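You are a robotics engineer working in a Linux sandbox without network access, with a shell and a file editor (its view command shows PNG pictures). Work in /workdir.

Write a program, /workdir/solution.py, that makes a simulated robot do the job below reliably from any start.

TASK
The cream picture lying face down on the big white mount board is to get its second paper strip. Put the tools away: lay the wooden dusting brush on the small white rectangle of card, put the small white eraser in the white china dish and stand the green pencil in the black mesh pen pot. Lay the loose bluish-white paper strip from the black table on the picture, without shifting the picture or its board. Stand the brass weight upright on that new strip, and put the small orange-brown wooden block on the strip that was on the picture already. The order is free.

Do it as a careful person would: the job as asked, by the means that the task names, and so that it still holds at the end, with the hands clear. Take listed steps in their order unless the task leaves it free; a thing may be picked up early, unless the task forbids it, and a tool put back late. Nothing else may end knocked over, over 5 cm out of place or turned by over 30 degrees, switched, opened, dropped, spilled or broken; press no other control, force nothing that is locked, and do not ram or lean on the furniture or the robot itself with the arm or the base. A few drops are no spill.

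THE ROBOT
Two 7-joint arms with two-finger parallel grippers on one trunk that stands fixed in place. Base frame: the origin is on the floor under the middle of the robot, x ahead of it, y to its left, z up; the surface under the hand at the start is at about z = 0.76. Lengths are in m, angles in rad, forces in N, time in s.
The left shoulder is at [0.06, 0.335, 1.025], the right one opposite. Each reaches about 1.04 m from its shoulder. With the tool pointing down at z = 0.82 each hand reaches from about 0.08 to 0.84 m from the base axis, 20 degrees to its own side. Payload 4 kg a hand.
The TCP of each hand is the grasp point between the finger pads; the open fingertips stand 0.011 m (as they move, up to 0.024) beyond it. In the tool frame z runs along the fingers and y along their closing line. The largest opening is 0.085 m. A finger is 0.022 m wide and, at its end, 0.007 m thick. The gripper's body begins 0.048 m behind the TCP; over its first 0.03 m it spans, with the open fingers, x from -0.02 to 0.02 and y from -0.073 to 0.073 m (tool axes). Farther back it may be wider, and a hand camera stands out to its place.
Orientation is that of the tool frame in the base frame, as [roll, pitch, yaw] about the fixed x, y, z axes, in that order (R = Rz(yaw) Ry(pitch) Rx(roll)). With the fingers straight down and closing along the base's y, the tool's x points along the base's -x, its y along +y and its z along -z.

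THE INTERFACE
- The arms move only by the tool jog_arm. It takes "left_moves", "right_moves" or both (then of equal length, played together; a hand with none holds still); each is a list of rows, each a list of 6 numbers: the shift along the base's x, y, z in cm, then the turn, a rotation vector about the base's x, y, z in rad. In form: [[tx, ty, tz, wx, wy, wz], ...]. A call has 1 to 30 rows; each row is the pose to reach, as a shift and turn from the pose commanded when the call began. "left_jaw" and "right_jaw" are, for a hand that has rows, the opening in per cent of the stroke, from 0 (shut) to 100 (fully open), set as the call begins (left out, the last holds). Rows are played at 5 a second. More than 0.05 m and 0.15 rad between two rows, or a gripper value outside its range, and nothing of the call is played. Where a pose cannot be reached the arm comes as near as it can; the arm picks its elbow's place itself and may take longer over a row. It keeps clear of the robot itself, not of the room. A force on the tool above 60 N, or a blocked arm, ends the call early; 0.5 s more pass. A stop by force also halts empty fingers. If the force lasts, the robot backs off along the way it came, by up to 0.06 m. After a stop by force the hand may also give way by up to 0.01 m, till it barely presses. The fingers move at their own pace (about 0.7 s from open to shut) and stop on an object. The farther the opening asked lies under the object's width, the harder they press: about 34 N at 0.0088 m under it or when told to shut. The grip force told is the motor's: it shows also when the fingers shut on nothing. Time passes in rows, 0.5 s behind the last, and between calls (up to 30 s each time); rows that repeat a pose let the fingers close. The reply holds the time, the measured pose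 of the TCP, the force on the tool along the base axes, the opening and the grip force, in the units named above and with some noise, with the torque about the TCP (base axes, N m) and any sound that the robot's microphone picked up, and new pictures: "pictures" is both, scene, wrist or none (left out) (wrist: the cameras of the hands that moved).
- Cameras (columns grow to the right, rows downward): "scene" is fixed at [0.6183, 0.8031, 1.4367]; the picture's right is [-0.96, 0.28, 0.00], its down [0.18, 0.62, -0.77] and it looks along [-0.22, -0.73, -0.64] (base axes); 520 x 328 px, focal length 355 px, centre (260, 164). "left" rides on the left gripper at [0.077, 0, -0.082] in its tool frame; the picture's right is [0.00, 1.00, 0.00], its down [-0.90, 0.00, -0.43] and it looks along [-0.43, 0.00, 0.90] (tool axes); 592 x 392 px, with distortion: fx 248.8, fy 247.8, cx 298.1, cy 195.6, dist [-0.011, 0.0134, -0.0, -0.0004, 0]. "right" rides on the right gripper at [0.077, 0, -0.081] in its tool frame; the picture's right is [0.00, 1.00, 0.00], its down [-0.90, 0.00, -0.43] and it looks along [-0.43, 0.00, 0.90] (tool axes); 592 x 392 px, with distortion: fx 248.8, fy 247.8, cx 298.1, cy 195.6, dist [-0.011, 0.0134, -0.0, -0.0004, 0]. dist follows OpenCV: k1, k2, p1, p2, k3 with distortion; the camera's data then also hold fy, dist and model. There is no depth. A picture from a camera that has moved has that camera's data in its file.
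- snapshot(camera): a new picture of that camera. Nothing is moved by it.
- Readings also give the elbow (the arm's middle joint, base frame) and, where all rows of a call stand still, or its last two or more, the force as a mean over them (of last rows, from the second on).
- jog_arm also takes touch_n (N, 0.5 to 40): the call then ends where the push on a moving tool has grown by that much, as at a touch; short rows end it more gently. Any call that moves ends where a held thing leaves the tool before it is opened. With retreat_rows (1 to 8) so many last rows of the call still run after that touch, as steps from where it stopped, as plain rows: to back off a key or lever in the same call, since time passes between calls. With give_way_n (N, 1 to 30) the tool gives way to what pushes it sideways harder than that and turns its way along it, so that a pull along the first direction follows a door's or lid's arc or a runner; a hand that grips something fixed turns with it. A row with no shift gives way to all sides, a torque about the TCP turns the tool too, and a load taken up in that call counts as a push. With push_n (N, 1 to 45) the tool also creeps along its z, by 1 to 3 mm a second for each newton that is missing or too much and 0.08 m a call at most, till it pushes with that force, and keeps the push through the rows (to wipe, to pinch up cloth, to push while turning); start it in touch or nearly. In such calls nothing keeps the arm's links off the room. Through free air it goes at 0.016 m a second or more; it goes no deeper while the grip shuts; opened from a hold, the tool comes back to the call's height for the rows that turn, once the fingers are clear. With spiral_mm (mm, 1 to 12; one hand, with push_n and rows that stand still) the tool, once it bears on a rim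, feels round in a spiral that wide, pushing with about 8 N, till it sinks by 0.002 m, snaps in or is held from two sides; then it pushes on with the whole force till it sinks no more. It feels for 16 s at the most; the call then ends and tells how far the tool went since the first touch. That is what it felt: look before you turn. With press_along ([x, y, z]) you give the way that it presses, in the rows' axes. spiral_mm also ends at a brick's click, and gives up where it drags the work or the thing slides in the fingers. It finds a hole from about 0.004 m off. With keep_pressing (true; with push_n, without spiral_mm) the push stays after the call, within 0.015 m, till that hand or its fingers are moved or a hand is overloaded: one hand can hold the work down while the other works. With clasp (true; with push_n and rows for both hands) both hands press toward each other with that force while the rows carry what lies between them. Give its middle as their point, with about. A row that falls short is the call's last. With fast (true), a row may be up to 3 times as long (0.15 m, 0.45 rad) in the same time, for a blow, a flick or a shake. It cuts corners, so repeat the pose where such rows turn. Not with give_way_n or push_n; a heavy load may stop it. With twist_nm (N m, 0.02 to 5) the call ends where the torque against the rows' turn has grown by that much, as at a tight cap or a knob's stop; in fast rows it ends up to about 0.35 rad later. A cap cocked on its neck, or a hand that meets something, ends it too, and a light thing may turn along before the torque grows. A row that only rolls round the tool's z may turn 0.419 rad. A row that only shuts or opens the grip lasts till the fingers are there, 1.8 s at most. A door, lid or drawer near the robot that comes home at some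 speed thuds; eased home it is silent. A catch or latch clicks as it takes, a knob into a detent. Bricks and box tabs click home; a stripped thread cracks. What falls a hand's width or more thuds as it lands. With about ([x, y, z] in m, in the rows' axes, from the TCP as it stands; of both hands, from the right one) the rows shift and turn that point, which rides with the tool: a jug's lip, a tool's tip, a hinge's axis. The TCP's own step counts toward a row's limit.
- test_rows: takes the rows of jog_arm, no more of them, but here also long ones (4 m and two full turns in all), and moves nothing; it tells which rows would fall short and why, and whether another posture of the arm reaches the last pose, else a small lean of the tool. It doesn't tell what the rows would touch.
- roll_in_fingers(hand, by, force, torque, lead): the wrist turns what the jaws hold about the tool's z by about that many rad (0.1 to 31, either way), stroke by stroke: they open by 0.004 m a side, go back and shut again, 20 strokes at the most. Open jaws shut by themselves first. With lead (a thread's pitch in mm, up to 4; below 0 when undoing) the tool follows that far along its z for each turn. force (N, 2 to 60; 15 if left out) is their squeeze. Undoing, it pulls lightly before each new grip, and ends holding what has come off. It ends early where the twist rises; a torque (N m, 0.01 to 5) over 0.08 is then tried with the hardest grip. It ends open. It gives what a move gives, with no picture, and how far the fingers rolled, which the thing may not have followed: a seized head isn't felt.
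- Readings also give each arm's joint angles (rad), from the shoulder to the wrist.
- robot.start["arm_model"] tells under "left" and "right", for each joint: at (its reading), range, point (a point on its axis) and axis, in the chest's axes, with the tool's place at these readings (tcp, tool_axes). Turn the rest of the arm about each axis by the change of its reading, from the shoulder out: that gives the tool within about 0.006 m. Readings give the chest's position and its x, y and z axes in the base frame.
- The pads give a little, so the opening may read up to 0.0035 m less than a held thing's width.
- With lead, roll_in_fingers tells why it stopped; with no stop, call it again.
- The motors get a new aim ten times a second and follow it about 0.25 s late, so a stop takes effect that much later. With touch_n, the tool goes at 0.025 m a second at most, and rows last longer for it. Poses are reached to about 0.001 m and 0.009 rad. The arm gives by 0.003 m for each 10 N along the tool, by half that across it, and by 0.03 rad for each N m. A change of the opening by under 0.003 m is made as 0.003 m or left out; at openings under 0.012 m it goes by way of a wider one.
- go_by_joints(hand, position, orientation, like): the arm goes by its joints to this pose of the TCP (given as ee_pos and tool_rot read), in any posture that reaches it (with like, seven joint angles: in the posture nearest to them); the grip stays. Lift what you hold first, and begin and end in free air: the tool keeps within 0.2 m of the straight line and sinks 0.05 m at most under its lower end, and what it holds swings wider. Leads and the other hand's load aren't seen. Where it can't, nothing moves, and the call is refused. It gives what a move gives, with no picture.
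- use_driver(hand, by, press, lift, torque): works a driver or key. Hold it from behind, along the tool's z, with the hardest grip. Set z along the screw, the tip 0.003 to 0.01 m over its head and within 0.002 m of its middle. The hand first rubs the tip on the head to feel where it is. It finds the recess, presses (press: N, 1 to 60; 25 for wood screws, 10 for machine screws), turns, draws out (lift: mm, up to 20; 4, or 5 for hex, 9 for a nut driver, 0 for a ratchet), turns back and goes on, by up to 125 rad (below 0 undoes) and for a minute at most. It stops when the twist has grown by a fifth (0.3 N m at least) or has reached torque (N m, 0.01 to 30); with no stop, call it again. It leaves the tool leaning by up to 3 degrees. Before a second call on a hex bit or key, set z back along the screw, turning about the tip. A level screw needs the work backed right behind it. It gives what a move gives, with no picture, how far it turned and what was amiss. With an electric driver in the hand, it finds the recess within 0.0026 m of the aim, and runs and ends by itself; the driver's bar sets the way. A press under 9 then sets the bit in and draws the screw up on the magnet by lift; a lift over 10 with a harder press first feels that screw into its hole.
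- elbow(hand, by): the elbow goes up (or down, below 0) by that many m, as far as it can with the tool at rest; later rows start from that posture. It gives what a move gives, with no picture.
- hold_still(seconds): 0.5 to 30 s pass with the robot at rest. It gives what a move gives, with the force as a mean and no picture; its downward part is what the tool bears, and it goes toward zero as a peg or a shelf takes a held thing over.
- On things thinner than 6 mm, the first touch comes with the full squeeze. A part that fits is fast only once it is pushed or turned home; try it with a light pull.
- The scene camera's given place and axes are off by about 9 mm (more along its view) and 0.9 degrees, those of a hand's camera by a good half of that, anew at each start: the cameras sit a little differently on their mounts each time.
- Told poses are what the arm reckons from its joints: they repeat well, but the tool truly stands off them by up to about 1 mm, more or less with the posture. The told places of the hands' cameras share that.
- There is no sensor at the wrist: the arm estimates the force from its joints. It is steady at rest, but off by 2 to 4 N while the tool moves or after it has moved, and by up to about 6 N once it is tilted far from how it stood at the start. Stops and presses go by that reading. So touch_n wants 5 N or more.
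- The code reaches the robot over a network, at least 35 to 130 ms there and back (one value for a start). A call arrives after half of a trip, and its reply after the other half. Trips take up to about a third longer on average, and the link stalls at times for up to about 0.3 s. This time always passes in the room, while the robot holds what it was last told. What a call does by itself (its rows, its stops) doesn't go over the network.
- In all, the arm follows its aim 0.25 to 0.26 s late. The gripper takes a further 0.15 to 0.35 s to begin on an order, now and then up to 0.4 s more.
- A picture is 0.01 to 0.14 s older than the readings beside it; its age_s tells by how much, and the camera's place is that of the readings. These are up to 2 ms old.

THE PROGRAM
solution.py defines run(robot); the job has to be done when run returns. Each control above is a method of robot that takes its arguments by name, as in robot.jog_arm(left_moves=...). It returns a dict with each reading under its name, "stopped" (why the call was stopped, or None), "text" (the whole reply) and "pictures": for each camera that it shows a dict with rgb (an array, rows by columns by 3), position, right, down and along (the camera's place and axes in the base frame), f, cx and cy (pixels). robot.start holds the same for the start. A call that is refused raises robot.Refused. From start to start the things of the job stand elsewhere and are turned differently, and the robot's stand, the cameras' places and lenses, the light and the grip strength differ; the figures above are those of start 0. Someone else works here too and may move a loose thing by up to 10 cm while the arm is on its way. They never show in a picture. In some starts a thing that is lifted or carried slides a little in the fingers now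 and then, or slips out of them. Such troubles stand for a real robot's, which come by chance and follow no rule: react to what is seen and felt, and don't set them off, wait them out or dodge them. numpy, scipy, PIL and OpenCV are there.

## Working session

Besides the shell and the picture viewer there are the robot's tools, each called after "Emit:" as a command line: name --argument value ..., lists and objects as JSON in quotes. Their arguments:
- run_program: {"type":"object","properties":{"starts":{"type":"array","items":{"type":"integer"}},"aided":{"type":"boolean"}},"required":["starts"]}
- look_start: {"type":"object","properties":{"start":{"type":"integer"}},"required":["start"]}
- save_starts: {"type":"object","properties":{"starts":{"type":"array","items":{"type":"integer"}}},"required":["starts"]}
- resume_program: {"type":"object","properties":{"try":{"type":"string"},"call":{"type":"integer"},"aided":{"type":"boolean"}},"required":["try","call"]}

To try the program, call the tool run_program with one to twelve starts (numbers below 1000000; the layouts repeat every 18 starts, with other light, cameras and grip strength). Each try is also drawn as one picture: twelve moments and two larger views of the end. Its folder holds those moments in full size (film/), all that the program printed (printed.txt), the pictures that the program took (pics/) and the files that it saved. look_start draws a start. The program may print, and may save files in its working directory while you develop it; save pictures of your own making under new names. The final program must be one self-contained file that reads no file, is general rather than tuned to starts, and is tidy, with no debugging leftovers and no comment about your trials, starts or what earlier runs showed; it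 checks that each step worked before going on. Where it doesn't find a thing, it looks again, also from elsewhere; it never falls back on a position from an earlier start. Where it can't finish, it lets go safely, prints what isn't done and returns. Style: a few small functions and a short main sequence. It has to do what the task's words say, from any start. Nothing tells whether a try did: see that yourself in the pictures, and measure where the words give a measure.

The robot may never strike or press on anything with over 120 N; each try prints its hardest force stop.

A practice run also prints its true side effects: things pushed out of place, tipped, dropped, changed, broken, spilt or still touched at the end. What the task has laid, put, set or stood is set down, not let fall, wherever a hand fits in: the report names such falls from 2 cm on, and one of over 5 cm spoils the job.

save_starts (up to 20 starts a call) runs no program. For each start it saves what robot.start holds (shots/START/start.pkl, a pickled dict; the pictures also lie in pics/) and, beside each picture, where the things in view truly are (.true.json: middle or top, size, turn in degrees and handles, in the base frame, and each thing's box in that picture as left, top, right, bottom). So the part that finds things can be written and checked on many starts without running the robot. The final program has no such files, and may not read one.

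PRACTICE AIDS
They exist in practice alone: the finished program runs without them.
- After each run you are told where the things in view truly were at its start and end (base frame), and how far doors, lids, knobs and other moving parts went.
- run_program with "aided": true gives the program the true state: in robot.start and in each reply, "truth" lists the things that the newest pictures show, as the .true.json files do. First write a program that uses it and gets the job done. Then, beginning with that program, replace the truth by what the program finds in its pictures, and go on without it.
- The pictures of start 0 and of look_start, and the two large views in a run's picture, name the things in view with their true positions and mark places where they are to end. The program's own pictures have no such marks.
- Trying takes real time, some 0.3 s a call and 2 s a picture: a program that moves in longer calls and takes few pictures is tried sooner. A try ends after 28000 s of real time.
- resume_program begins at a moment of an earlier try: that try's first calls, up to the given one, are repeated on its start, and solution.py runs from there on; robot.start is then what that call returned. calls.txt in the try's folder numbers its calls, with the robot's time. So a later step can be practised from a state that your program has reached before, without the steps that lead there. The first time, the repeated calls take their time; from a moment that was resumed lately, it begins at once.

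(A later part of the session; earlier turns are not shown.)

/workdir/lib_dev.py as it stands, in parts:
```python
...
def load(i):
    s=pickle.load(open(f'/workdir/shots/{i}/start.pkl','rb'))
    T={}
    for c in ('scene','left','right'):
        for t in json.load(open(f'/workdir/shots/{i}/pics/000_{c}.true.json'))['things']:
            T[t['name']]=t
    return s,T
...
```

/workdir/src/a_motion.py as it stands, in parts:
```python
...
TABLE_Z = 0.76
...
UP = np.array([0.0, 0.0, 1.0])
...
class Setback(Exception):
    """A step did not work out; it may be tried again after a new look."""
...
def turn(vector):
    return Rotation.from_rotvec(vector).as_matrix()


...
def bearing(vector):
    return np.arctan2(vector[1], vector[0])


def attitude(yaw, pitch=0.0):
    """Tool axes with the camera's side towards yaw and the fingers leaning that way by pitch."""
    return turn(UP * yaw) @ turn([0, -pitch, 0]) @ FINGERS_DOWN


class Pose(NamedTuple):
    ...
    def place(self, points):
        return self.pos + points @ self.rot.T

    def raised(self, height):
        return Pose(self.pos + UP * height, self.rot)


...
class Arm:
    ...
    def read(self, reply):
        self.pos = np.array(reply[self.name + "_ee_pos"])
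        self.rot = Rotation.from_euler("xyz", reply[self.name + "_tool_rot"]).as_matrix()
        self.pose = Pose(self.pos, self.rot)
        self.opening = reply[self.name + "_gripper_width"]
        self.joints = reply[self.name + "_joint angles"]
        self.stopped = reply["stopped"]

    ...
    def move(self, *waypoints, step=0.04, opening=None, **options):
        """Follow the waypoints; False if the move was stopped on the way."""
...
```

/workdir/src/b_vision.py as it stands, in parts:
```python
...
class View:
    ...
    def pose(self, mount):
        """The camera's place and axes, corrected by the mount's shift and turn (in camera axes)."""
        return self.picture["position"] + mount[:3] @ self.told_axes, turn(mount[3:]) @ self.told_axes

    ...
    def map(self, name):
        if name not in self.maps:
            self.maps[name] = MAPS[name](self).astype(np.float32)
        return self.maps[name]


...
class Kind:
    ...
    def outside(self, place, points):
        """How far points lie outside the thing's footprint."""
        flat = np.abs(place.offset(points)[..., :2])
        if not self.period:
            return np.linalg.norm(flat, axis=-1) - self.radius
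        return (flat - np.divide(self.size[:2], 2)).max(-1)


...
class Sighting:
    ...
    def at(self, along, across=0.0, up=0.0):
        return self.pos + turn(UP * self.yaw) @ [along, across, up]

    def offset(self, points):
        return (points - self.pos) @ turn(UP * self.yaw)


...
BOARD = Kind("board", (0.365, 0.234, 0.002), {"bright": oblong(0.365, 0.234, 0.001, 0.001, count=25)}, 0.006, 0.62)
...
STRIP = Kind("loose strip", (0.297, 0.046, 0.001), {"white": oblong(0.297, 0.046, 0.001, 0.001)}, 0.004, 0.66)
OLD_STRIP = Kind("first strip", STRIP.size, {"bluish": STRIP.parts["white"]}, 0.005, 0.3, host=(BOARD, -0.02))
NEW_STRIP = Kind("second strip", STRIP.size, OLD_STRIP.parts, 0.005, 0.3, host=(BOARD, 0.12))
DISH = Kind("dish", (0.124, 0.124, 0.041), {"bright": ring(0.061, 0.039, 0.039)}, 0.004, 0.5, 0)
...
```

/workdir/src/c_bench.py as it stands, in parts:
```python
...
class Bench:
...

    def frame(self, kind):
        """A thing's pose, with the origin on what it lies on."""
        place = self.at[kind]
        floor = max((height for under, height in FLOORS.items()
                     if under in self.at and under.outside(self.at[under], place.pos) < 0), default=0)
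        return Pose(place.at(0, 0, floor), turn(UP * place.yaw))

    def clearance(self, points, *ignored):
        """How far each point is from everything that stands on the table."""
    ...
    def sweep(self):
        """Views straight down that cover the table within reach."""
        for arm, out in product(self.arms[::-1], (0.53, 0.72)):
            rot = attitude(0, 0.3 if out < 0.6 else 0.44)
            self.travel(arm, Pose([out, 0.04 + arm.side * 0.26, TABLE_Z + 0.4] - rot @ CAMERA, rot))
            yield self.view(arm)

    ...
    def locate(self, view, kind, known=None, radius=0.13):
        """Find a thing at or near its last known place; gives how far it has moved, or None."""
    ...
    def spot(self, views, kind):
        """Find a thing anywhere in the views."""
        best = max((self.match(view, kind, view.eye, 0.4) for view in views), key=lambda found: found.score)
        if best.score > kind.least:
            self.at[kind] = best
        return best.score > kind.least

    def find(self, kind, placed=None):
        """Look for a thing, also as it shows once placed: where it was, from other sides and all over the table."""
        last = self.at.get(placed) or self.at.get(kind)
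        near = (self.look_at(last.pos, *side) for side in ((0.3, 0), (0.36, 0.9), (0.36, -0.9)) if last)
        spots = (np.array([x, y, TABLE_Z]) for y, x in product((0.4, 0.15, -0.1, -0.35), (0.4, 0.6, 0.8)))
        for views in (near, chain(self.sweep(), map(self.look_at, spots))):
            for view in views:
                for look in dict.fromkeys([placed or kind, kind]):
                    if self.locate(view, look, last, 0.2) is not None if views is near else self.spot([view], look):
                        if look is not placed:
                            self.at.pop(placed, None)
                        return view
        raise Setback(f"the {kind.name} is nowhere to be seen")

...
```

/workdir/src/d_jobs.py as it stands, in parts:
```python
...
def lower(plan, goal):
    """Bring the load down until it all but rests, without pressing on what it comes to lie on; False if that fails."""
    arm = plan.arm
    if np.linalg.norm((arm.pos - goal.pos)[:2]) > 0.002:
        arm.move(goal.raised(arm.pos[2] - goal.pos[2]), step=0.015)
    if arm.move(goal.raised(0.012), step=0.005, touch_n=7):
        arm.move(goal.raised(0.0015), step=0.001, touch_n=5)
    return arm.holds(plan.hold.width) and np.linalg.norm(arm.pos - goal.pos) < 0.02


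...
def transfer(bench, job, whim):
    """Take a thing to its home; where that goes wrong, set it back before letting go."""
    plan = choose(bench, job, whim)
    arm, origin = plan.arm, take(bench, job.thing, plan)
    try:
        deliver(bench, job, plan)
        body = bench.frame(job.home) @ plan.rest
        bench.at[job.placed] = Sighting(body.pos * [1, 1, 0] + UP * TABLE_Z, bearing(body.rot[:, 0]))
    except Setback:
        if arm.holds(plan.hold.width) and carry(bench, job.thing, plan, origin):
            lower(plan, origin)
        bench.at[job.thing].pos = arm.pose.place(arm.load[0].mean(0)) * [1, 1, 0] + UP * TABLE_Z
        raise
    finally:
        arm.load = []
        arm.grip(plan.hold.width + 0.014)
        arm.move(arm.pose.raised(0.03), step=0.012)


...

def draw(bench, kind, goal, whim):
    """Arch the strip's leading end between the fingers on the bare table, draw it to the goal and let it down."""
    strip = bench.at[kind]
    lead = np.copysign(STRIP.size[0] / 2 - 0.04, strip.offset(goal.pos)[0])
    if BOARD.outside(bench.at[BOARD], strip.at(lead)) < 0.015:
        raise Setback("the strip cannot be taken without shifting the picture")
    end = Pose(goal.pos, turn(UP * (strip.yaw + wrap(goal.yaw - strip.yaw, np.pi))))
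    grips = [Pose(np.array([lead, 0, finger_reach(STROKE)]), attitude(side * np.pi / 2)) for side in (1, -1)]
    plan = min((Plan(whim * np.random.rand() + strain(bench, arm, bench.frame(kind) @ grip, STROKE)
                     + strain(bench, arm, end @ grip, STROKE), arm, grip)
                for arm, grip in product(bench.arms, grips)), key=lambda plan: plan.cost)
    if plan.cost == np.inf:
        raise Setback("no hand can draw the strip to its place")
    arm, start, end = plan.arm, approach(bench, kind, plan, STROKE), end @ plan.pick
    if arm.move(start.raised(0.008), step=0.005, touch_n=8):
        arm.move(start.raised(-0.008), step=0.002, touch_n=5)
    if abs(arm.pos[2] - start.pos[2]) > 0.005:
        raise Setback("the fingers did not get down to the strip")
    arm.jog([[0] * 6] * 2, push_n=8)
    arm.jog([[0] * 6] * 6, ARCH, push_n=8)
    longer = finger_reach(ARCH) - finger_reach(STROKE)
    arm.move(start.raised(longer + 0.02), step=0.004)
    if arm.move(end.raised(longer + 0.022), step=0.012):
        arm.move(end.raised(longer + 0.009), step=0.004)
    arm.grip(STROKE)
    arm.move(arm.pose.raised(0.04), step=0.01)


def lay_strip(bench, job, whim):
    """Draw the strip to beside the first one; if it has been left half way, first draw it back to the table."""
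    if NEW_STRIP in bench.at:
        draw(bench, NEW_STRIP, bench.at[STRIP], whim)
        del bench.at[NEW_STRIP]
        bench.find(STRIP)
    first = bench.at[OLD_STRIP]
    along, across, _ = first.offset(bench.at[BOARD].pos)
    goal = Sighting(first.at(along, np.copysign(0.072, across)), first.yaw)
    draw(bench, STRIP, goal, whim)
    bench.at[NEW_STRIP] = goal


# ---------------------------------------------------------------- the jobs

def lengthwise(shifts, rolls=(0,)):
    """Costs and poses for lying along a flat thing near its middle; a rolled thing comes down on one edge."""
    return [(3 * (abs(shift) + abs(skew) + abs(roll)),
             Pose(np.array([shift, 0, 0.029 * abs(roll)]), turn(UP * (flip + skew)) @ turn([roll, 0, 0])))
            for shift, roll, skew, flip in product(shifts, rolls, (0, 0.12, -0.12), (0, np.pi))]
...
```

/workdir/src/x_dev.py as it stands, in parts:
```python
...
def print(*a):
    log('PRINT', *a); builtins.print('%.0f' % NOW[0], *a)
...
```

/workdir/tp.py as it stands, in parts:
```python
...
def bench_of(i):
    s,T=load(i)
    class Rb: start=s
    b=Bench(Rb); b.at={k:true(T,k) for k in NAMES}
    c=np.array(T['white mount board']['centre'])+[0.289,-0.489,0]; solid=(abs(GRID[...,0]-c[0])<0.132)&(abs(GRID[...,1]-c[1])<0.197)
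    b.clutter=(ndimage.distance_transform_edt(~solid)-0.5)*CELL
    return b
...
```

```bash
cd /workdir && cat > tq2.py <<'E'
from tp import *
for i in range(18):
    b=bench_of(i); s=b.at[STRIP]; B=b.at[BOARD]
    way=np.sign(s.offset(B.pos)[0])
    print(i,np.round(s.pos[:2],3),round(np.degrees(s.yaw)),np.round(B.pos[:2],3),'end gap %.3f'%BOARD.outside(B,s.at(way*0.1485)), 'trail clear %.3f'%b.clearance(np.array([s.at(-way*(0.1485+d)) for d in np.arange(0,0.06,0.01)])).min())
E
python3 tq2.py; cat mk.sh mkby.py
```

```text
0 [ 0.33 -0.18] -88 [0.376 0.218] end gap 0.065 trail clear 0.049
1 [ 0.38 -0.13] -88 [0.426 0.268] end gap 0.065 trail clear 0.086
2 [ 0.38 -0.08] -88 [0.426 0.318] end gap 0.065 trail clear 0.087
3 [ 0.43 -0.18] -88 [0.476 0.218] end gap 0.065 trail clear 0.040
4 [ 0.33 -0.18] -88 [0.376 0.218] end gap 0.065 trail clear 0.013
5 [ 0.38 -0.13] -88 [0.426 0.268] end gap 0.065 trail clear 0.055
6 [ 0.33 -0.23] -88 [0.376 0.168] end gap 0.065 trail clear 0.006
7 [ 0.38 -0.08] -88 [0.426 0.318] end gap 0.065 trail clear 0.066
8 [ 0.43 -0.18] -88 [0.476 0.218] end gap 0.065 trail clear 0.097
9 [ 0.33 -0.18] -88 [0.376 0.218] end gap 0.065 trail clear 0.033
10 [ 0.33 -0.03] -88 [0.376 0.368] end gap 0.065 trail clear 0.052
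11 [ 0.43 -0.23] -88 [0.476 0.168] end gap 0.065 trail clear 0.112
12 [ 0.33 -0.13] -88 [0.376 0.268] end gap 0.065 trail clear 0.049
13 [ 0.33 -0.13] -88 [0.376 0.268] end gap 0.065 trail clear 0.007
14 [ 0.38 -0.03] -88 [0.426 0.368] end gap 0.065 trail clear 0.034
15 [ 0.38 -0.13] -88 [0.426 0.268] end gap 0.065 trail clear 0.062
16 [ 0.43 -0.18] -88 [0.476 0.218] end gap 0.065 trail clear -0.003
17 [ 0.48 -0.08] -88 [0.526 0.318] end gap 0.065 trail clear 0.046
cd /workdir; cat src/a_motion.py src/b_vision.py src/c_bench.py src/d_jobs.py > solution.py
[ "$1" = final ] || { cat src/x_dev.py >> solution.py; [ -n "$1" ] && echo "DEV.update($1)" >> solution.py; }
python3 -c "import ast;ast.parse(open('/workdir/solution.py').read())"; wc -l solution.py
# mkby.py "{start: dict(jobs=.., drops=..)}" : build with per-start dev settings
import sys,pickle,os
cfg=eval(sys.argv[1]); by={'%.4f'%pickle.load(open(f'shots/{k}/start.pkl','rb'))['left_ee_pos'][0]:v for k,v in cfg.items()}
assert len(by)==len(cfg)
os.system('bash mk.sh'); open('solution.py','a').write('DEV.update(by=%r)\n'%by)
```

```bash
cd /workdir && cp -r src old/src_v2 && python3 - <<'E'
p='src/d_jobs.py'; s=open(p).read()
a=s.index('def draw('); b=s.index('    end = Pose(goal.pos, turn(UP')
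s=s[:a]+'''def end_is_free(bench, strip, target):
    """Whether the fingers can get at the end of the strip that points to the target without touching the board."""
    end = strip.at(np.copysign(STRIP.size[0] / 2, strip.offset(target.pos)[0]))
    return BOARD.outside(bench.at[BOARD], end) > 0.02


def draw(bench, kind, goal, whim):
    """Arch the strip's leading end between the fingers on the bare table, draw it to the goal and let it down."""
    strip = bench.at[kind]
    if not end_is_free(bench, strip, goal):
        raise Setback("the strip cannot be taken without shifting the picture")
    lead = np.copysign(STRIP.size[0] / 2 - 0.04, strip.offset(goal.pos)[0])
'''+s[b:]
a=s.index('def lay_strip('); b=s.index('# ---------------------------------------------------------------- the jobs')
s=s[:a]+'''def lay_strip(bench, job, whim):
    """Draw the strip to beside the first one; if it has been left half way, first draw it back onto the table."""
    board, first = bench.at[BOARD], bench.at[OLD_STRIP]
    along, across, _ = first.offset(board.pos)
    goal = Sighting(first.at(along, np.copysign(0.072, across)), first.yaw)
    kind = NEW_STRIP if NEW_STRIP in bench.at else STRIP
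    strip = bench.at[kind]
    if not end_is_free(bench, strip, goal):
        ahead, apart = strip.offset(board.pos)[0], (STRIP.size[0] + BOARD.size[0]) / 2 + 0.05
        back = Sighting(strip.at(ahead - np.copysign(apart, ahead)), strip.yaw)
        draw(bench, kind, back, whim)
        bench.at.pop(NEW_STRIP, None)
        kind, bench.at[STRIP] = STRIP, back
        bench.find(STRIP)
    draw(bench, kind, goal, whim)
    bench.at[NEW_STRIP] = goal


'''+s[b:]
s=s.replace("arm.move(goal.raised(0.0015), step=0.001, touch_n=5)","arm.move(goal.raised(0.003), step=0.001, touch_n=5)")
open(p,'w').write(s)
E
python3 mkby.py "{16:dict(drops={'strip':[0.15]},jobs=[2,3,4]),4:dict(drops={'strip':[0.7]},jobs=[2,3,4])}"
```

```text
1094 solution.py
```

Emit:
run_program --starts '[16,4,18,19]' --aided true

```text
start 16: the program ran to its end; ended at 590 s after 302 calls; force stops 0; side effects: none; picture: runs/017_start16/film.png
truly, at the start (base frame, m): flat dusting brush middle [0.408, 0.27, 0.765], turned 0.0 degrees; mount board offcut middle [0.892, 0.322, 0.761], turned 52.0 degrees; eraser middle [0.432, 0.107, 0.767], turned -3.0 degrees; white china dish middle [0.478, -0.421, 0.781], turned 134.0 degrees; green pencil middle [0.806, 0.2, 0.764], turned -166.0 degrees; pen pot middle [0.841, 0.081, 0.809], turned 53.0 degrees; paper strip middle [0.43, -0.18, 0.76], its own corners [[0.402, -0.032, 0.76], [0.412, -0.329, 0.76], [0.458, -0.328, 0.761], [0.448, -0.031, 0.761]], 100% lying open; watercolour picture middle [0.475, 0.22, 0.761], its own corners [[0.387, 0.359, 0.762], [0.398, 0.076, 0.763], [0.562, 0.082, 0.762], [0.551, 0.365, 0.762]], 100% lying open; brass paper weight middle [0.737, 0.113, 0.782], turned -69.0 degrees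; pine offcut middle [0.674, 0.311, 0.767], turned -130.0 degrees; picture's paper strip middle [0.532, 0.23, 0.762], its own corners [[0.503, 0.378, 0.763], [0.515, 0.081, 0.763], [0.562, 0.083, 0.762], [0.549, 0.38, 0.762]], 100% lying open; white mount board middle [0.476, 0.218, 0.761], turned -88.0 degrees; third length of tape middle [0.514, 0.542, 0.775], its own corners [[0.5, 0.551, 0.761], [0.53, 0.54, 0.761], [0.531, 0.541, 0.79], [0.5, 0.55, 0.79]], 18% lying open; second length of tape middle [0.542, 0.554, 0.775], its own corners [[0.531, 0.54, 0.761], [0.545, 0.573, 0.761], [0.546, 0.569, 0.79], [0.532, 0.541, 0.79]], 19% lying open; opened tape roll middle [0.521, 0.564, 0.775], turned -90.0 degrees; fourth length of tape middle [0.499, 0.568, 0.775], its own corners [[0.506, 0.584, 0.761], [0.499, 0.552, 0.761], [0.5, 0.551, 0.79], [0.507, 0.584, 0.79]], 19% lying open
truly, at the end (base frame, m): flat dusting brush middle [0.408, 0.27, 0.765], turned 0.0 degrees; mount board offcut middle [0.892, 0.322, 0.761], turned 52.0 degrees; eraser middle [0.432, 0.107, 0.767], turned -3.0 degrees; white china dish middle [0.478, -0.421, 0.781], turned 134.0 degrees; green pencil middle [0.806, 0.2, 0.764], turned -166.0 degrees; pen pot middle [0.841, 0.081, 0.809], turned 53.0 degrees; paper strip middle [0.428, -0.251, 0.771], its own corners [[0.417, -0.111, 0.76], [0.392, -0.387, 0.768], [0.438, -0.391, 0.766], [0.463, -0.115, 0.76]], 100% lying open; watercolour picture middle [0.475, 0.22, 0.761], its own corners [[0.387, 0.359, 0.762], [0.398, 0.076, 0.763], [0.562, 0.082, 0.762], [0.551, 0.365, 0.762]], 100% lying open; brass paper weight middle [0.737, 0.113, 0.782], turned -69.0 degrees; pine offcut middle [0.531, 0.179, 0.768], turned 92.0 degrees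; picture's paper strip middle [0.532, 0.23, 0.762], its own corners [[0.503, 0.378, 0.763], [0.515, 0.081, 0.763], [0.561, 0.083, 0.763], [0.549, 0.38, 0.762]], 100% lying open; opened tape roll middle [0.521, 0.564, 0.775], turned -90.0 degrees; second length of tape middle [0.542, 0.554, 0.775], its own corners [[0.531, 0.54, 0.761], [0.545, 0.573, 0.761], [0.546, 0.569, 0.79], [0.532, 0.541, 0.79]], 19% lying open; bone folder middle [0.425, -0.7, 0.763], turned 78.0 degrees; aluminium ruler middle [0.672, 0.483, 0.764], turned -88.0 degrees; brown backing board middle [0.7, -0.705, 0.761], turned 1.0 degrees
truly, parts that move: near turn button turns from 0 (shut) to 90 (open) degrees: 0 at the start, 0 to 0 on the way, 0 at the end; left turn button turns from 0 (shut) to 90 (open) degrees: 0 at the start, 0 to 0 on the way, 0 at the end; far turn button turns from 0 (shut) to 90 (open) degrees: 0 at the start, 0 to 0 on the way, 0 at the end; right turn button turns from 0 (shut) to 90 (open) degrees: 0 at the start, 0 to 0 on the way, 0 at the end
88 Trying again to lay the second strip on the picture: no hand can draw the strip to its place.
122 Trying again to lay the second strip on the picture: no hand can draw the strip to its place.
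160 Trying again to lay the second strip on the picture: no hand can draw the strip to its place.
173 Trying again to lay the second strip on the picture: no hand can draw the strip to its place.
186 Trying again to lay the second strip on the picture: no hand can draw the strip to its place.
199 Trying again to lay the second strip on the picture: no hand can draw the strip to its place.
213 Trying again to lay the second strip on the picture: no hand can draw the strip to its place.
226 Could not lay the second strip on the picture: it went wrong too often.
226 Could not stand the weight on the second strip: the second strip is not in its place.
232 Trying again to lay the second strip on the picture: no hand can draw the strip to its place.
241 Trying again to lay the second strip on the picture: no hand can draw the strip to its place.
282 Trying again to lay the second strip on the picture: no hand can draw the strip to its place.
389 Trying again to lay the second strip on the picture: the loose strip is nowhere to be seen.
505 Trying again to lay the second strip on the picture: the loose strip is nowhere to be seen.
587 Could not lay the second strip on the picture: the loose strip is nowhere to be seen.
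587 Could not stand the weight on the second strip: the second strip is not in its place.
590 Not done: lay the second strip on the picture; stand the weight on the second strip.

start 4: the program ran to its end; ended at 431 s after 216 calls; force stops 0; side effects: none; picture: runs/017_start4/film.png
truly, at the start (base frame, m): flat dusting brush middle [0.308, 0.27, 0.765], turned 0.0 degrees; mount board offcut middle [0.775, 0.299, 0.761], turned 149.0 degrees; eraser middle [0.328, 0.205, 0.767], turned 57.0 degrees; white china dish middle [0.4, -0.419, 0.781], turned 97.0 degrees; green pencil middle [0.572, 0.24, 0.764], turned 108.0 degrees; pen pot middle [0.711, 0.067, 0.809], turned -81.0 degrees; paper strip middle [0.33, -0.18, 0.76], its own corners [[0.302, -0.032, 0.76], [0.312, -0.329, 0.76], [0.358, -0.328, 0.761], [0.348, -0.031, 0.761]], 100% lying open; watercolour picture middle [0.375, 0.221, 0.761], its own corners [[0.287, 0.359, 0.762], [0.298, 0.076, 0.762], [0.462, 0.082, 0.762], [0.451, 0.365, 0.762]], 100% lying open; brass paper weight middle [0.432, -0.129, 0.782], turned 2.0 degrees; pine offcut middle [0.594, -0.012, 0.767], turned -87.0 degrees; picture's paper strip middle [0.432, 0.231, 0.762], its own corners [[0.403, 0.378, 0.763], [0.415, 0.081, 0.763], [0.461, 0.083, 0.762], [0.449, 0.38, 0.762]], 100% lying open; white mount board middle [0.376, 0.218, 0.761], turned -88.0 degrees; left turn button middle [0.653, -0.081, 0.792], turned to 0.0 degrees (shut 0.0, open 90.0); near turn button middle [0.541, -0.283, 0.792], turned to 0.0 degrees (shut 0.0, open 90.0); filler sheet middle [0.665, -0.271, 0.785], its own corners [[0.57, -0.116, 0.785], [0.57, -0.426, 0.785], [0.76, -0.426, 0.785], [0.76, -0.116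, 0.785]], 100% lying open; white window mat middle [0.665, -0.271, 0.784], turned -90.0 degrees
truly, at the end (base frame, m): flat dusting brush middle [0.308, 0.27, 0.765], turned 0.0 degrees; mount board offcut middle [0.775, 0.299, 0.761], turned 149.0 degrees; eraser middle [0.328, 0.205, 0.767], turned 57.0 degrees; white china dish middle [0.4, -0.419, 0.781], turned 97.0 degrees; green pencil middle [0.572, 0.24, 0.764], turned 108.0 degrees; pen pot middle [0.711, 0.067, 0.809], turned -81.0 degrees; paper strip middle [0.323, -0.249, 0.766], its own corners [[0.29, -0.111, 0.76], [0.309, -0.393, 0.76], [0.356, -0.391, 0.761], [0.336, -0.107, 0.76]], 100% lying open; watercolour picture middle [0.375, 0.221, 0.761], its own corners [[0.287, 0.359, 0.762], [0.298, 0.076, 0.762], [0.462, 0.082, 0.762], [0.451, 0.365, 0.762]], 100% lying open; brass paper weight middle [0.432, -0.129, 0.782], turned 2.0 degrees; pine offcut middle [0.435, 0.18, 0.768], turned -88.0 degrees; picture's paper strip middle [0.432, 0.231, 0.762], its own corners [[0.403, 0.378, 0.763], [0.415, 0.081, 0.763], [0.461, 0.083, 0.763], [0.449, 0.38, 0.762]], 100% lying open; opened tape roll middle [0.421, 0.564, 0.775], turned -90.0 degrees; bone folder middle [0.325, -0.7, 0.763], turned 78.0 degrees; aluminium ruler middle [0.572, 0.483, 0.764], turned -88.0 degrees; brown backing board middle [0.6, -0.705, 0.761], turned 1.0 degrees; right turn button middle [0.677, -0.461, 0.792], turned to 0.0 degrees (shut 0.0, open 90.0)
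truly, parts that move: left turn button turns from 0 (shut) to 90 (open) degrees: 0 at the start, 0 to 0 on the way, 0 at the end; near turn button turns from 0 (shut) to 90 (open) degrees: 0 at the start, 0 to 0 on the way, 0 at the end; right turn button turns from 0 (shut) to 90 (open) degrees: 0 at the start, 0 to 0 on the way, 0 at the end; far turn button turns from 0 (shut) to 90 (open) degrees: 0 at the start, 0 to 0 on the way, 0 at the end
84 Trying again to lay the second strip on the picture: no hand can draw the strip to its place.
93 Trying again to lay the second strip on the picture: no hand can draw the strip to its place.
107 Trying again to lay the second strip on the picture: no hand can draw the strip to its place.
122 Trying again to lay the second strip on the picture: no hand can draw the strip to its place.
163 Trying again to lay the second strip on the picture: no hand can draw the strip to its place.
177 Trying again to lay the second strip on the picture: no hand can draw the strip to its place.
192 Trying again to lay the second strip on the picture: no hand can draw the strip to its place.
207 Could not lay the second strip on the picture: it went wrong too often.
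207 Could not stand the weight on the second strip: the second strip is not in its place.
214 Trying again to lay the second strip on the picture: no hand can draw the strip to its place.
250 Trying again to lay the second strip on the picture: no hand can draw the strip to its place.
352 Trying again to lay the second strip on the picture: the loose strip is nowhere to be seen.
427 Could not lay the second strip on the picture: the loose strip is nowhere to be seen.
427 Could not stand the weight on the second strip: the second strip is not in its place.
431 Not done: lay the second strip on the picture; stand the weight on the second strip.

start 18: the program ran to its end; ended at 291 s after 145 calls; force stops 0; side effects: none; picture: runs/017_start18/film.png
truly, at the start (base frame, m): flat dusting brush middle [0.308, 0.27, 0.765], turned 0.0 degrees; mount board offcut middle [0.755, 0.253, 0.761], turned 163.0 degrees; eraser middle [0.357, 0.175, 0.767], turned -4.0 degrees; white china dish middle [0.441, -0.295, 0.781], turned -168.0 degrees; green pencil middle [0.613, 0.406, 0.764], turned -11.0 degrees; pen pot middle [0.686, 0.048, 0.809], turned 148.0 degrees; paper strip middle [0.33, -0.18, 0.76], its own corners [[0.302, -0.032, 0.76], [0.312, -0.329, 0.76], [0.358, -0.328, 0.761], [0.348, -0.031, 0.761]], 100% lying open; watercolour picture middle [0.375, 0.22, 0.761], its own corners [[0.287, 0.359, 0.762], [0.298, 0.076, 0.762], [0.462, 0.082, 0.762], [0.451, 0.365, 0.762]], 100% lying open; brass paper weight middle [0.583, 0.036, 0.782], turned -160.0 degrees; pine offcut middle [0.645, -0.033, 0.767], turned -1.0 degrees; picture's paper strip middle [0.432, 0.23, 0.762], its own corners [[0.403, 0.378, 0.763], [0.415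, 0.081, 0.763], [0.462, 0.083, 0.762], [0.449, 0.38, 0.762]], 100% lying open; left turn button middle [0.653, -0.081, 0.792], turned to 0.0 degrees (shut 0.0, open 90.0); near turn button middle [0.54, -0.283, 0.792], turned to 0.0 degrees (shut 0.0, open 90.0); white mount board middle [0.376, 0.218, 0.761], turned -88.0 degrees; filler sheet middle [0.665, -0.271, 0.785], its own corners [[0.57, -0.116, 0.785], [0.57, -0.426, 0.785], [0.76, -0.426, 0.785], [0.76, -0.116, 0.785]], 100% lying open; white window mat middle [0.665, -0.271, 0.784], turned -90.0 degrees
truly, at the end (base frame, m): flat dusting brush middle [0.755, 0.253, 0.766], turned 73.0 degrees; mount board offcut middle [0.755, 0.253, 0.761], turned 163.0 degrees; eraser middle [0.443, -0.296, 0.771], turned 0.0 degrees; white china dish middle [0.441, -0.295, 0.781], turned -168.0 degrees; green pencil middle [0.693, 0.033, 0.836], turned -58.0 degrees; pen pot middle [0.686, 0.048, 0.809], turned 148.0 degrees; paper strip middle [0.359, 0.223, 0.761], its own corners [[0.329, 0.37, 0.762], [0.343, 0.073, 0.763], [0.389, 0.076, 0.763], [0.376, 0.372, 0.763]], 100% lying open; watercolour picture middle [0.375, 0.22, 0.761], its own corners [[0.287, 0.358, 0.762], [0.298, 0.076, 0.762], [0.462, 0.082, 0.762], [0.451, 0.365, 0.762]], 100% lying open; brass paper weight middle [0.359, 0.223, 0.783], turned -59.0 degrees; pine offcut middle [0.432, 0.23, 0.768], turned -89.0 degrees; picture's paper strip middle [0.432, 0.23, 0.762], its own corners [[0.403, 0.378, 0.763], [0.415, 0.081, 0.763], [0.461, 0.083, 0.762], [0.449, 0.38, 0.762]], 100% lying open; opened tape roll middle [0.421, 0.564, 0.775], turned -90.0 degrees; second length of tape middle [0.442, 0.554, 0.775], its own corners [[0.431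, 0.54, 0.761], [0.445, 0.573, 0.761], [0.446, 0.569, 0.79], [0.432, 0.541, 0.79]], 19% lying open; bone folder middle [0.325, -0.7, 0.763], turned 78.0 degrees; aluminium ruler middle [0.572, 0.483, 0.764], turned -88.0 degrees; brown backing board middle [0.6, -0.705, 0.761], turned 1.0 degrees
truly, parts that move: left turn button turns from 0 (shut) to 90 (open) degrees: 0 at the start, 0 to 0 on the way, 0 at the end; near turn button turns from 0 (shut) to 90 (open) degrees: 0 at the start, 0 to 0 on the way, 0 at the end; right turn button turns from 0 (shut) to 90 (open) degrees: 0 at the start, 0 to 0 on the way, 0 at the end; far turn button turns from 0 (shut) to 90 (open) degrees: 0 at the start, 0 to 0 on the way, 0 at the end
291 All done.

start 19: the program ran to its end; ended at 312 s after 156 calls; force stops 0; side effects: none; picture: runs/017_start19/film.png
truly, at the start (base frame, m): flat dusting brush middle [0.358, 0.32, 0.765], turned 0.0 degrees; mount board offcut middle [0.716, 0.282, 0.761], turned -5.0 degrees; eraser middle [0.397, 0.191, 0.767], turned -162.0 degrees; white china dish middle [0.495, -0.179, 0.781], turned -16.0 degrees; green pencil middle [0.573, 0.353, 0.764], turned -80.0 degrees; pen pot middle [0.775, 0.096, 0.809], turned 51.0 degrees; paper strip middle [0.38, -0.13, 0.76], its own corners [[0.352, 0.018, 0.76], [0.362, -0.279, 0.76], [0.408, -0.278, 0.761], [0.398, 0.019, 0.761]], 100% lying open; watercolour picture middle [0.425, 0.27, 0.761], its own corners [[0.337, 0.409, 0.762], [0.348, 0.126, 0.762], [0.512, 0.132, 0.762], [0.501, 0.415, 0.762]], 100% lying open; brass paper weight middle [0.473, -0.016, 0.782], turned 175.0 degrees; pine offcut middle [0.639, 0.03, 0.767], turned -127.0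 degrees; picture's paper strip middle [0.482, 0.28, 0.762], its own corners [[0.453, 0.428, 0.763], [0.465, 0.131, 0.763], [0.512, 0.133, 0.762], [0.499, 0.43, 0.762]], 100% lying open; white mount board middle [0.426, 0.268, 0.761], turned -88.0 degrees
truly, at the end (base frame, m): flat dusting brush middle [0.716, 0.282, 0.766], turned -95.0 degrees; mount board offcut middle [0.716, 0.282, 0.761], turned -5.0 degrees; eraser middle [0.495, -0.18, 0.771], turned -180.0 degrees; white china dish middle [0.495, -0.179, 0.781], turned -16.0 degrees; green pencil middle [0.787, 0.089, 0.833], turned 138.0 degrees; pen pot middle [0.775, 0.096, 0.809], turned 51.0 degrees; paper strip middle [0.411, 0.274, 0.761], its own corners [[0.38, 0.421, 0.762], [0.395, 0.124, 0.763], [0.441, 0.126, 0.763], [0.427, 0.423, 0.763]], 100% lying open; watercolour picture middle [0.425, 0.27, 0.761], its own corners [[0.337, 0.409, 0.762], [0.348, 0.126, 0.762], [0.512, 0.132, 0.762], [0.501, 0.415, 0.762]], 100% lying open; brass paper weight middle [0.415, 0.272, 0.783], turned -170.0 degrees; pine offcut middle [0.48, 0.28, 0.768], turned -88.0 degrees; picture's paper strip middle [0.482, 0.28, 0.762], its own corners [[0.453, 0.428, 0.763], [0.465, 0.131, 0.763], [0.511, 0.133, 0.762], [0.499, 0.43, 0.762]], 100% lying open; opened tape roll middle [0.471, 0.614, 0.775], turned -90.0 degrees; second length of tape middle [0.492, 0.604, 0.775], its own corners [[0.481, 0.59, 0.761], [0.495, 0.623, 0.761], [0.496, 0.619, 0.79], [0.482, 0.591, 0.79]], 19% lying open; bone folder middle [0.375, -0.65, 0.763], turned 78.0 degrees; aluminium ruler middle [0.622, 0.533, 0.764], turned -88.0 degrees; brown backing board middle [0.65, -0.655, 0.761], turned 1.0 degrees
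truly, parts that move: near turn button turns from 0 (shut) to 90 (open) degrees: 0 at the start, 0 to 0 on the way, 0 at the end; left turn button turns from 0 (shut) to 90 (open) degrees: 0 at the start, 0 to 0 on the way, 0 at the end; far turn button turns from 0 (shut) to 90 (open) degrees: 0 at the start, 0 to 0 on the way, 0 at the end
191 Trying again to stand the weight on the second strip: the weight is not where it was.
312 All done.
```

```bash
cd /workdir && grep -E "PRINT|locate .*strip|spot .*strip|truth paper|INJECT" runs/017_start4/log.txt | cut -c1-150 | sed -n 1,60p; grep END runs/017*/log.txt
```

```text
  47.3 #16   spot loose strip True score 0.91 [0.3313, -0.1817] err 1.3 -1.7
  47.3 #16   spot first strip True score 0.72 [0.4327, 0.2309] err 0.7 -0.1
  70.1 #25   locate first strip moved 0.0023 score 0.27 [0.4336, 0.2309] yaw 92 err 1.6 -0.1
  83.7 #33   locate first strip moved 0.0029 score 0.70 [0.4321, 0.2314] yaw 93 err 0.1 0.4
  83.7 #33 PRINT Trying again to lay the second strip on the picture: no hand can draw the strip to its place.
  92.7 #38   locate second strip None [0.3313, -0.1817] yaw 92 err 1.3 -1.7
  92.7 #38   locate loose strip moved 0.0040 score 0.80 [0.3292, -0.1785] yaw 92 err -0.8 1.5
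  92.7 #38 PRINT Trying again to lay the second strip on the picture: no hand can draw the strip to its place.
 107.3 #44   locate second strip None [0.3292, -0.1785] yaw 92 err -0.8 1.5
 107.3 #44   locate loose strip moved 0.0005 score 0.80 [0.3296, -0.1785] yaw 92 err -0.4 1.5
 107.3 #44 PRINT Trying again to lay the second strip on the picture: no hand can draw the strip to its place.
 122.1 #50   locate second strip None [0.3296, -0.1785] yaw 92 err -0.4 1.5
 122.1 #50   locate loose strip moved 0.0003 score 0.80 [0.3294, -0.1785] yaw 92 err -0.6 1.5
 122.1 #50 PRINT Trying again to lay the second strip on the picture: no hand can draw the strip to its place.
 137.0 #56   locate second strip moved 0.0976 score 0.31 [0.3255, -0.0816] yaw 92 err -4.5 98.4
 151.0 #63    truth paper strip [0.33, -0.18, 0.76] -> [0.331, -0.18, 0.764] yaw None None tilt None 0.792
 152.8 #64    truth paper strip [0.331, -0.18, 0.764] -> [0.331, -0.184, 0.762] yaw None None tilt None 0.775
 162.8 #71   locate loose strip moved 0.0209 score 0.75 [0.3298, -0.1835] yaw 92 err -1.2 0.5
 162.8 #71 PRINT Trying again to lay the second strip on the picture: no hand can draw the strip to its place.
 177.4 #77   locate second strip None [0.3298, -0.1835] yaw 92 err -1.2 0.5
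 177.4 #77   locate loose strip moved 0.0004 score 0.76 [0.3296, -0.1835] yaw 92 err -1.4 0.5
 177.4 #77 PRINT Trying again to lay the second strip on the picture: no hand can draw the strip to its place.
 192.0 #83   locate second strip None [0.3296, -0.1835] yaw 92 err -1.4 0.5
 192.0 #83   locate loose strip moved 0.0002 score 0.76 [0.3296, -0.1833] yaw 92 err -1.4 0.7
 192.0 #83 PRINT Trying again to lay the second strip on the picture: no hand can draw the strip to its place.
 206.7 #89   locate second strip None [0.3296, -0.1833] yaw 92 err -1.4 0.7
 206.7 #89   locate loose strip moved 0.0004 score 0.75 [0.33, -0.1831] yaw 92 err -1.0 0.9
 206.7 #89 PRINT Could not lay the second strip on the picture: it went wrong too often.
 206.7 #89 PRINT Could not stand the weight on the second strip: the second strip is not in its place.
 214.3 #92   locate first strip moved 0.0005 score 0.69 [0.4324, 0.2312] yaw 92 err 0.4 0.2
 214.3 #92 PRINT Trying again to lay the second strip on the picture: no hand can draw the strip to its place.
 223.2 #97   locate second strip moved 0.1398 score 0.31 [0.327, -0.0492] yaw 90 err -4.0 134.8
 237.3 #104    truth paper strip [0.331, -0.184, 0.762] -> [0.333, -0.181, 0.765] yaw None None tilt None 0.789
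 239.1 #105    truth paper strip [0.333, -0.181, 0.765] -> [0.329, -0.17, 0.762] yaw None None tilt None 0.768
 249.6 #112   locate loose strip moved 0.0110 score 0.78 [0.328, -0.1688] yaw 91 err -1.0 1.2
 249.6 #112 PRINT Trying again to lay the second strip on the picture: no hand can draw the strip to its place.
 264.4 #118   locate second strip moved 0.1450 score 0.30 [0.3275, -0.029] yaw 89 err -1.5 141.0
 274.4 #123    truth paper strip [0.329, -0.17, 0.762] -> [0.329, -0.168, 0.762] yaw None None tilt None 0.765
 278.6 #125    truth paper strip [0.329, -0.168, 0.762] -> [0.33, -0.164, 0.765] yaw None None tilt None 0.792
 280.5 #126    truth paper strip [0.33, -0.164, 0.765] -> [0.329, -0.172, 0.766] yaw None None tilt None 0.788
 283.6 #127    truth paper strip [0.329, -0.172, 0.766] -> [0.323, -0.265, 0.764] yaw None None tilt None 0.783
 286.3 #129    truth paper strip [0.323, -0.265, 0.764] -> [0.323, -0.249, 0.764] yaw None None tilt None 0.778
 287.9 #130    truth paper strip [0.323, -0.249, 0.764] -> [0.323, -0.249, 0.766] yaw None None tilt None 0.788
 291.4 #133   locate loose strip None [0.3257, -0.1619] yaw 89 err 2.7 87.1
 294.3 #135   locate loose strip None [0.3257, -0.1619] yaw 89 err 2.7 87.1
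 298.9 #137   locate loose strip None [0.3257, -0.1619] yaw 89 err 2.7 87.1
 301.2 #139   spot loose strip False
 303.5 #141   spot loose strip False
 309.7 #144   spot loose strip False
 312.0 #146   spot loose strip False
 314.8 #148   spot loose strip False
 316.6 #150   spot loose strip False
 320.0 #152   spot loose strip False
 323.8 #154   spot loose strip False
 325.8 #156   spot loose strip False
 329.3 #158   spot loose strip False
 336.7 #161   spot loose strip False
 338.7 #163   spot loose strip False
 342.4 #165   spot loose strip False
 347.1 #167   spot loose strip False
runs/017_start16/log.txt: 589.8 #302 END picture 0 board 0 old 1
runs/017_start18/log.txt: 290.7 #145 END picture 1 board 0 old 1
runs/017_start19/log.txt: 311.9 #156 END picture 0 board 0 old 1
runs/017_start4/log.txt: 430.6 #216 END picture 0 board 0 old 1
```

```bash
cd /workdir && for k in "second strip" "first strip"; do echo "$k"; grep -hE "(locate|spot) $k" runs/01[2-7]*/log.txt | grep -oE "score [0-9.]+" | awk '{print $2}' | sort | uniq -c | awk '{printf "%s:%s ",$2,$1}'; echo; done; grep -hE "locate (first|second) strip" runs/01[2-7]*/log.txt | grep -E "score 0\.[0-3]" | cut -c1-120 | tail -40
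```

```text
second strip
0.13:1 0.22:1 0.27:1 0.28:2 0.30:2 0.31:3 0.32:2 0.34:2 0.35:2 0.36:1 0.38:1 0.39:2 0.41:2 0.46:2 0.47:1 0.51:1 0.52:2 0.53:1 0.55:1 0.57:1 0.58:2 0.60:3 0.61:2 0.62:3 0.63:1 0.64:1 0.65:5 0.66:21 0.67:1 0.68:6 0.69:4 0.70:7 0.71:1 0.73:7 0.74:1 0.76:1 0.77:5 0.79:1 0.80:2 0.81:3 0.82:2 
first strip
0.15:2 0.23:1 0.25:1 0.26:1 0.27:1 0.30:1 0.60:2 0.61:1 0.64:2 0.66:1 0.67:2 0.68:4 0.69:4 0.70:8 0.71:2 0.72:4 0.73:4 0.74:2 0.75:5 0.76:4 0.77:5 0.78:1 0.79:1 
 202.1 #97   locate second strip moved 0.0045 score 0.13 [0.4603, 0.1701] yaw 92 err 0.3 -3.9
 197.2 #98   locate second strip moved 0.0015 score 0.22 [0.4104, 0.3236] yaw 92 err 1.4 -0.4
 245.2 #131   locate second strip moved 0.0031 score 0.28 [0.3622, 0.2252] yaw 93 err 1.2 1.2
 274.0 #143   locate second strip moved 0.3550 score 0.31 [0.3127, 0.1531] yaw 180 err -29.3 122.1
 146.9 #72   locate first strip moved 0.0035 score 0.25 [0.4331, 0.2807] yaw 91 err 1.1 0.7
 222.3 #114   locate second strip moved 0.0010 score 0.38 [0.35, 0.1737] yaw 92 err -1.0 -0.3
 378.4 #199   locate second strip moved 0.0018 score 0.32 [0.3609, 0.2738] yaw 92 err 0.9 -0.2
 473.1 #250   locate second strip moved 0.0007 score 0.39 [0.3606, 0.2737] yaw 92 err 0.6 -0.3
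 255.9 #141   locate first strip moved 0.0024 score 0.30 [0.4825, 0.2771] yaw 89 err 1.5 -2.9
 322.1 #172   locate second strip moved 0.0036 score 0.28 [0.3616, 0.2746] yaw 92 err 0.6 0.6
 207.6 #107   locate second strip moved 0.0082 score 0.30 [0.3613, 0.2752] yaw 92 err 0.3 1.2
 168.1 #82   locate first strip moved 0.0064 score 0.15 [0.4847, 0.2844] yaw 92 err 2.7 4.4
 419.2 #218   locate second strip moved 0.0025 score 0.39 [0.4649, 0.217] yaw 94 err 0.9 1.0
  75.0 #25   locate first strip moved 0.0027 score 0.26 [0.5312, 0.2293] yaw 92 err -0.8 -0.7
  96.8 #39   locate second strip moved 0.1046 score 0.35 [0.426, -0.0765] yaw 92 err -4.0 103.5
 135.2 #60   locate second strip moved 0.1298 score 0.34 [0.4256, -0.0584] yaw 90 err -4.4 121.6
 254.0 #119   locate second strip moved 0.1272 score 0.32 [0.4258, -0.0757] yaw 90 err -4.2 120.3
 296.7 #142   locate second strip moved 0.1412 score 0.34 [0.4262, -0.06] yaw 89 err -2.8 131.0
 414.5 #205   locate second strip moved 0.0910 score 0.36 [0.4261, -0.073] yaw 90 err -1.9 134.0
 138.1 #62   locate first strip moved 0.0129 score 0.15 [0.4334, 0.2206] yaw 91 err 1.4 -9.4
 139.6 #64   locate first strip moved 0.0090 score 0.23 [0.4328, 0.2294] yaw 91 err 0.8 -0.6
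 284.2 #142   locate second strip moved 0.0046 score 0.35 [0.3606, 0.2203] yaw 92 err 1.6 -2.7
 223.7 #109   locate second strip moved 0.0054 score 0.27 [0.4123, 0.2726] yaw 92 err 1.3 -1.4
  70.1 #25   locate first strip moved 0.0023 score 0.27 [0.4336, 0.2309] yaw 92 err 1.6 -0.1
 137.0 #56   locate second strip moved 0.0976 score 0.31 [0.3255, -0.0816] yaw 92 err -4.5 98.4
 223.2 #97   locate second strip moved 0.1398 score 0.31 [0.327, -0.0492] yaw 90 err -4.0 134.8
 264.4 #118   locate second strip moved 0.1450 score 0.30 [0.3275, -0.029] yaw 89 err -1.5 141.0
```

```bash
cd /workdir && python3 - <<'E'
p='src/b_vision.py'; s=open(p).read()
s=s.replace('0.005, 0.3, host=(BOARD, -0.02))','0.005, 0.42, host=(BOARD, -0.02))').replace('0.005, 0.3, host=(BOARD, 0.12))','0.005, 0.42, host=(BOARD, 0.12))')
open(p,'w').write(s)
p='src/c_bench.py'; s=open(p).read()
s=s.replace('''                        if look is not placed:
                            self.at.pop(placed, None)
                        return view
''','''                        self.at.pop(kind if look is placed is not kind else placed, None) if placed is not kind else 0
                        return view
''') if False else s
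s=s.replace('''        for views in (near, chain(self.sweep(), map(self.look_at, spots))):
            for view in views:
                for look in dict.fromkeys([placed or kind, kind]):
                    if self.locate(view, look, last, 0.2) is not None if views is near else self.spot([view], look):
                        if look is not placed:
                            self.at.pop(placed, None)
                        return view
''','''        looks = dict.fromkeys([placed or kind, kind])
        for views in (near, chain(self.sweep(), map(self.look_at, spots))):
            for view, look in ((view, look) for view in views for look in looks):
                if self.locate(view, look, last, 0.2) is not None if views is near else self.spot([view], look):
                    self.note(look, self.at[look], *looks)
                    return view
''')
s=s.replace('''    def frame(self, kind):''','''    def note(self, kind, place, *former):
        """Keep a thing's place, and forget it under its other looks."""
        for look in former:
            self.at.pop(look, None)
        self.at[kind] = place

    def frame(self, kind):''')
open(p,'w').write(s)
p='src/d_jobs.py'; s=open(p).read()
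s=s.replace('''        bench.at[job.placed] = Sighting(body.pos * [1, 1, 0] + UP * TABLE_Z, bearing(body.rot[:, 0]))
''','''        bench.note(job.placed, Sighting(on_table(body.pos), bearing(body.rot[:, 0])), job.thing)
''')
s=s.replace('''arm.pose.place(arm.load[0].mean(0)) * [1, 1, 0] + UP * TABLE_Z''','''on_table(arm.pose.place(arm.load[0].mean(0)))''')
s=s.replace('''        bench.at.pop(NEW_STRIP, None)
        kind, bench.at[STRIP] = STRIP, back
        bench.find(STRIP)
    draw(bench, kind, goal, whim)
    bench.at[NEW_STRIP] = goal
''','''        bench.note(STRIP, back, kind)
        bench.find(STRIP)
        kind = STRIP
    draw(bench, kind, goal, whim)
    bench.note(NEW_STRIP, goal, STRIP)
''')
open(p,'w').write(s)
p='src/a_motion.py'; s=open(p).read()
s=s.replace('''def attitude(''','''def on_table(point):
    return np.array([*point[:2], TABLE_Z])


def attitude(''',1)
open(p,'w').write(s)
E
grep -n "\[STRIP\]\|\[ERASER\]\|\[PENCIL\]" src/[a-d]*.py; grep -n "key = " src/x_dev.py
python3 mkby.py "{16:dict(drops={'strip':[0.15]},jobs=[0,1,2,3,4]),4:dict(drops={'strip':[0.7]},jobs=[0,1,2,3,4])}"
```

```text
90:    key = '%.4f' % robot.start['left_ee_pos'][0]
1103 solution.py
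```

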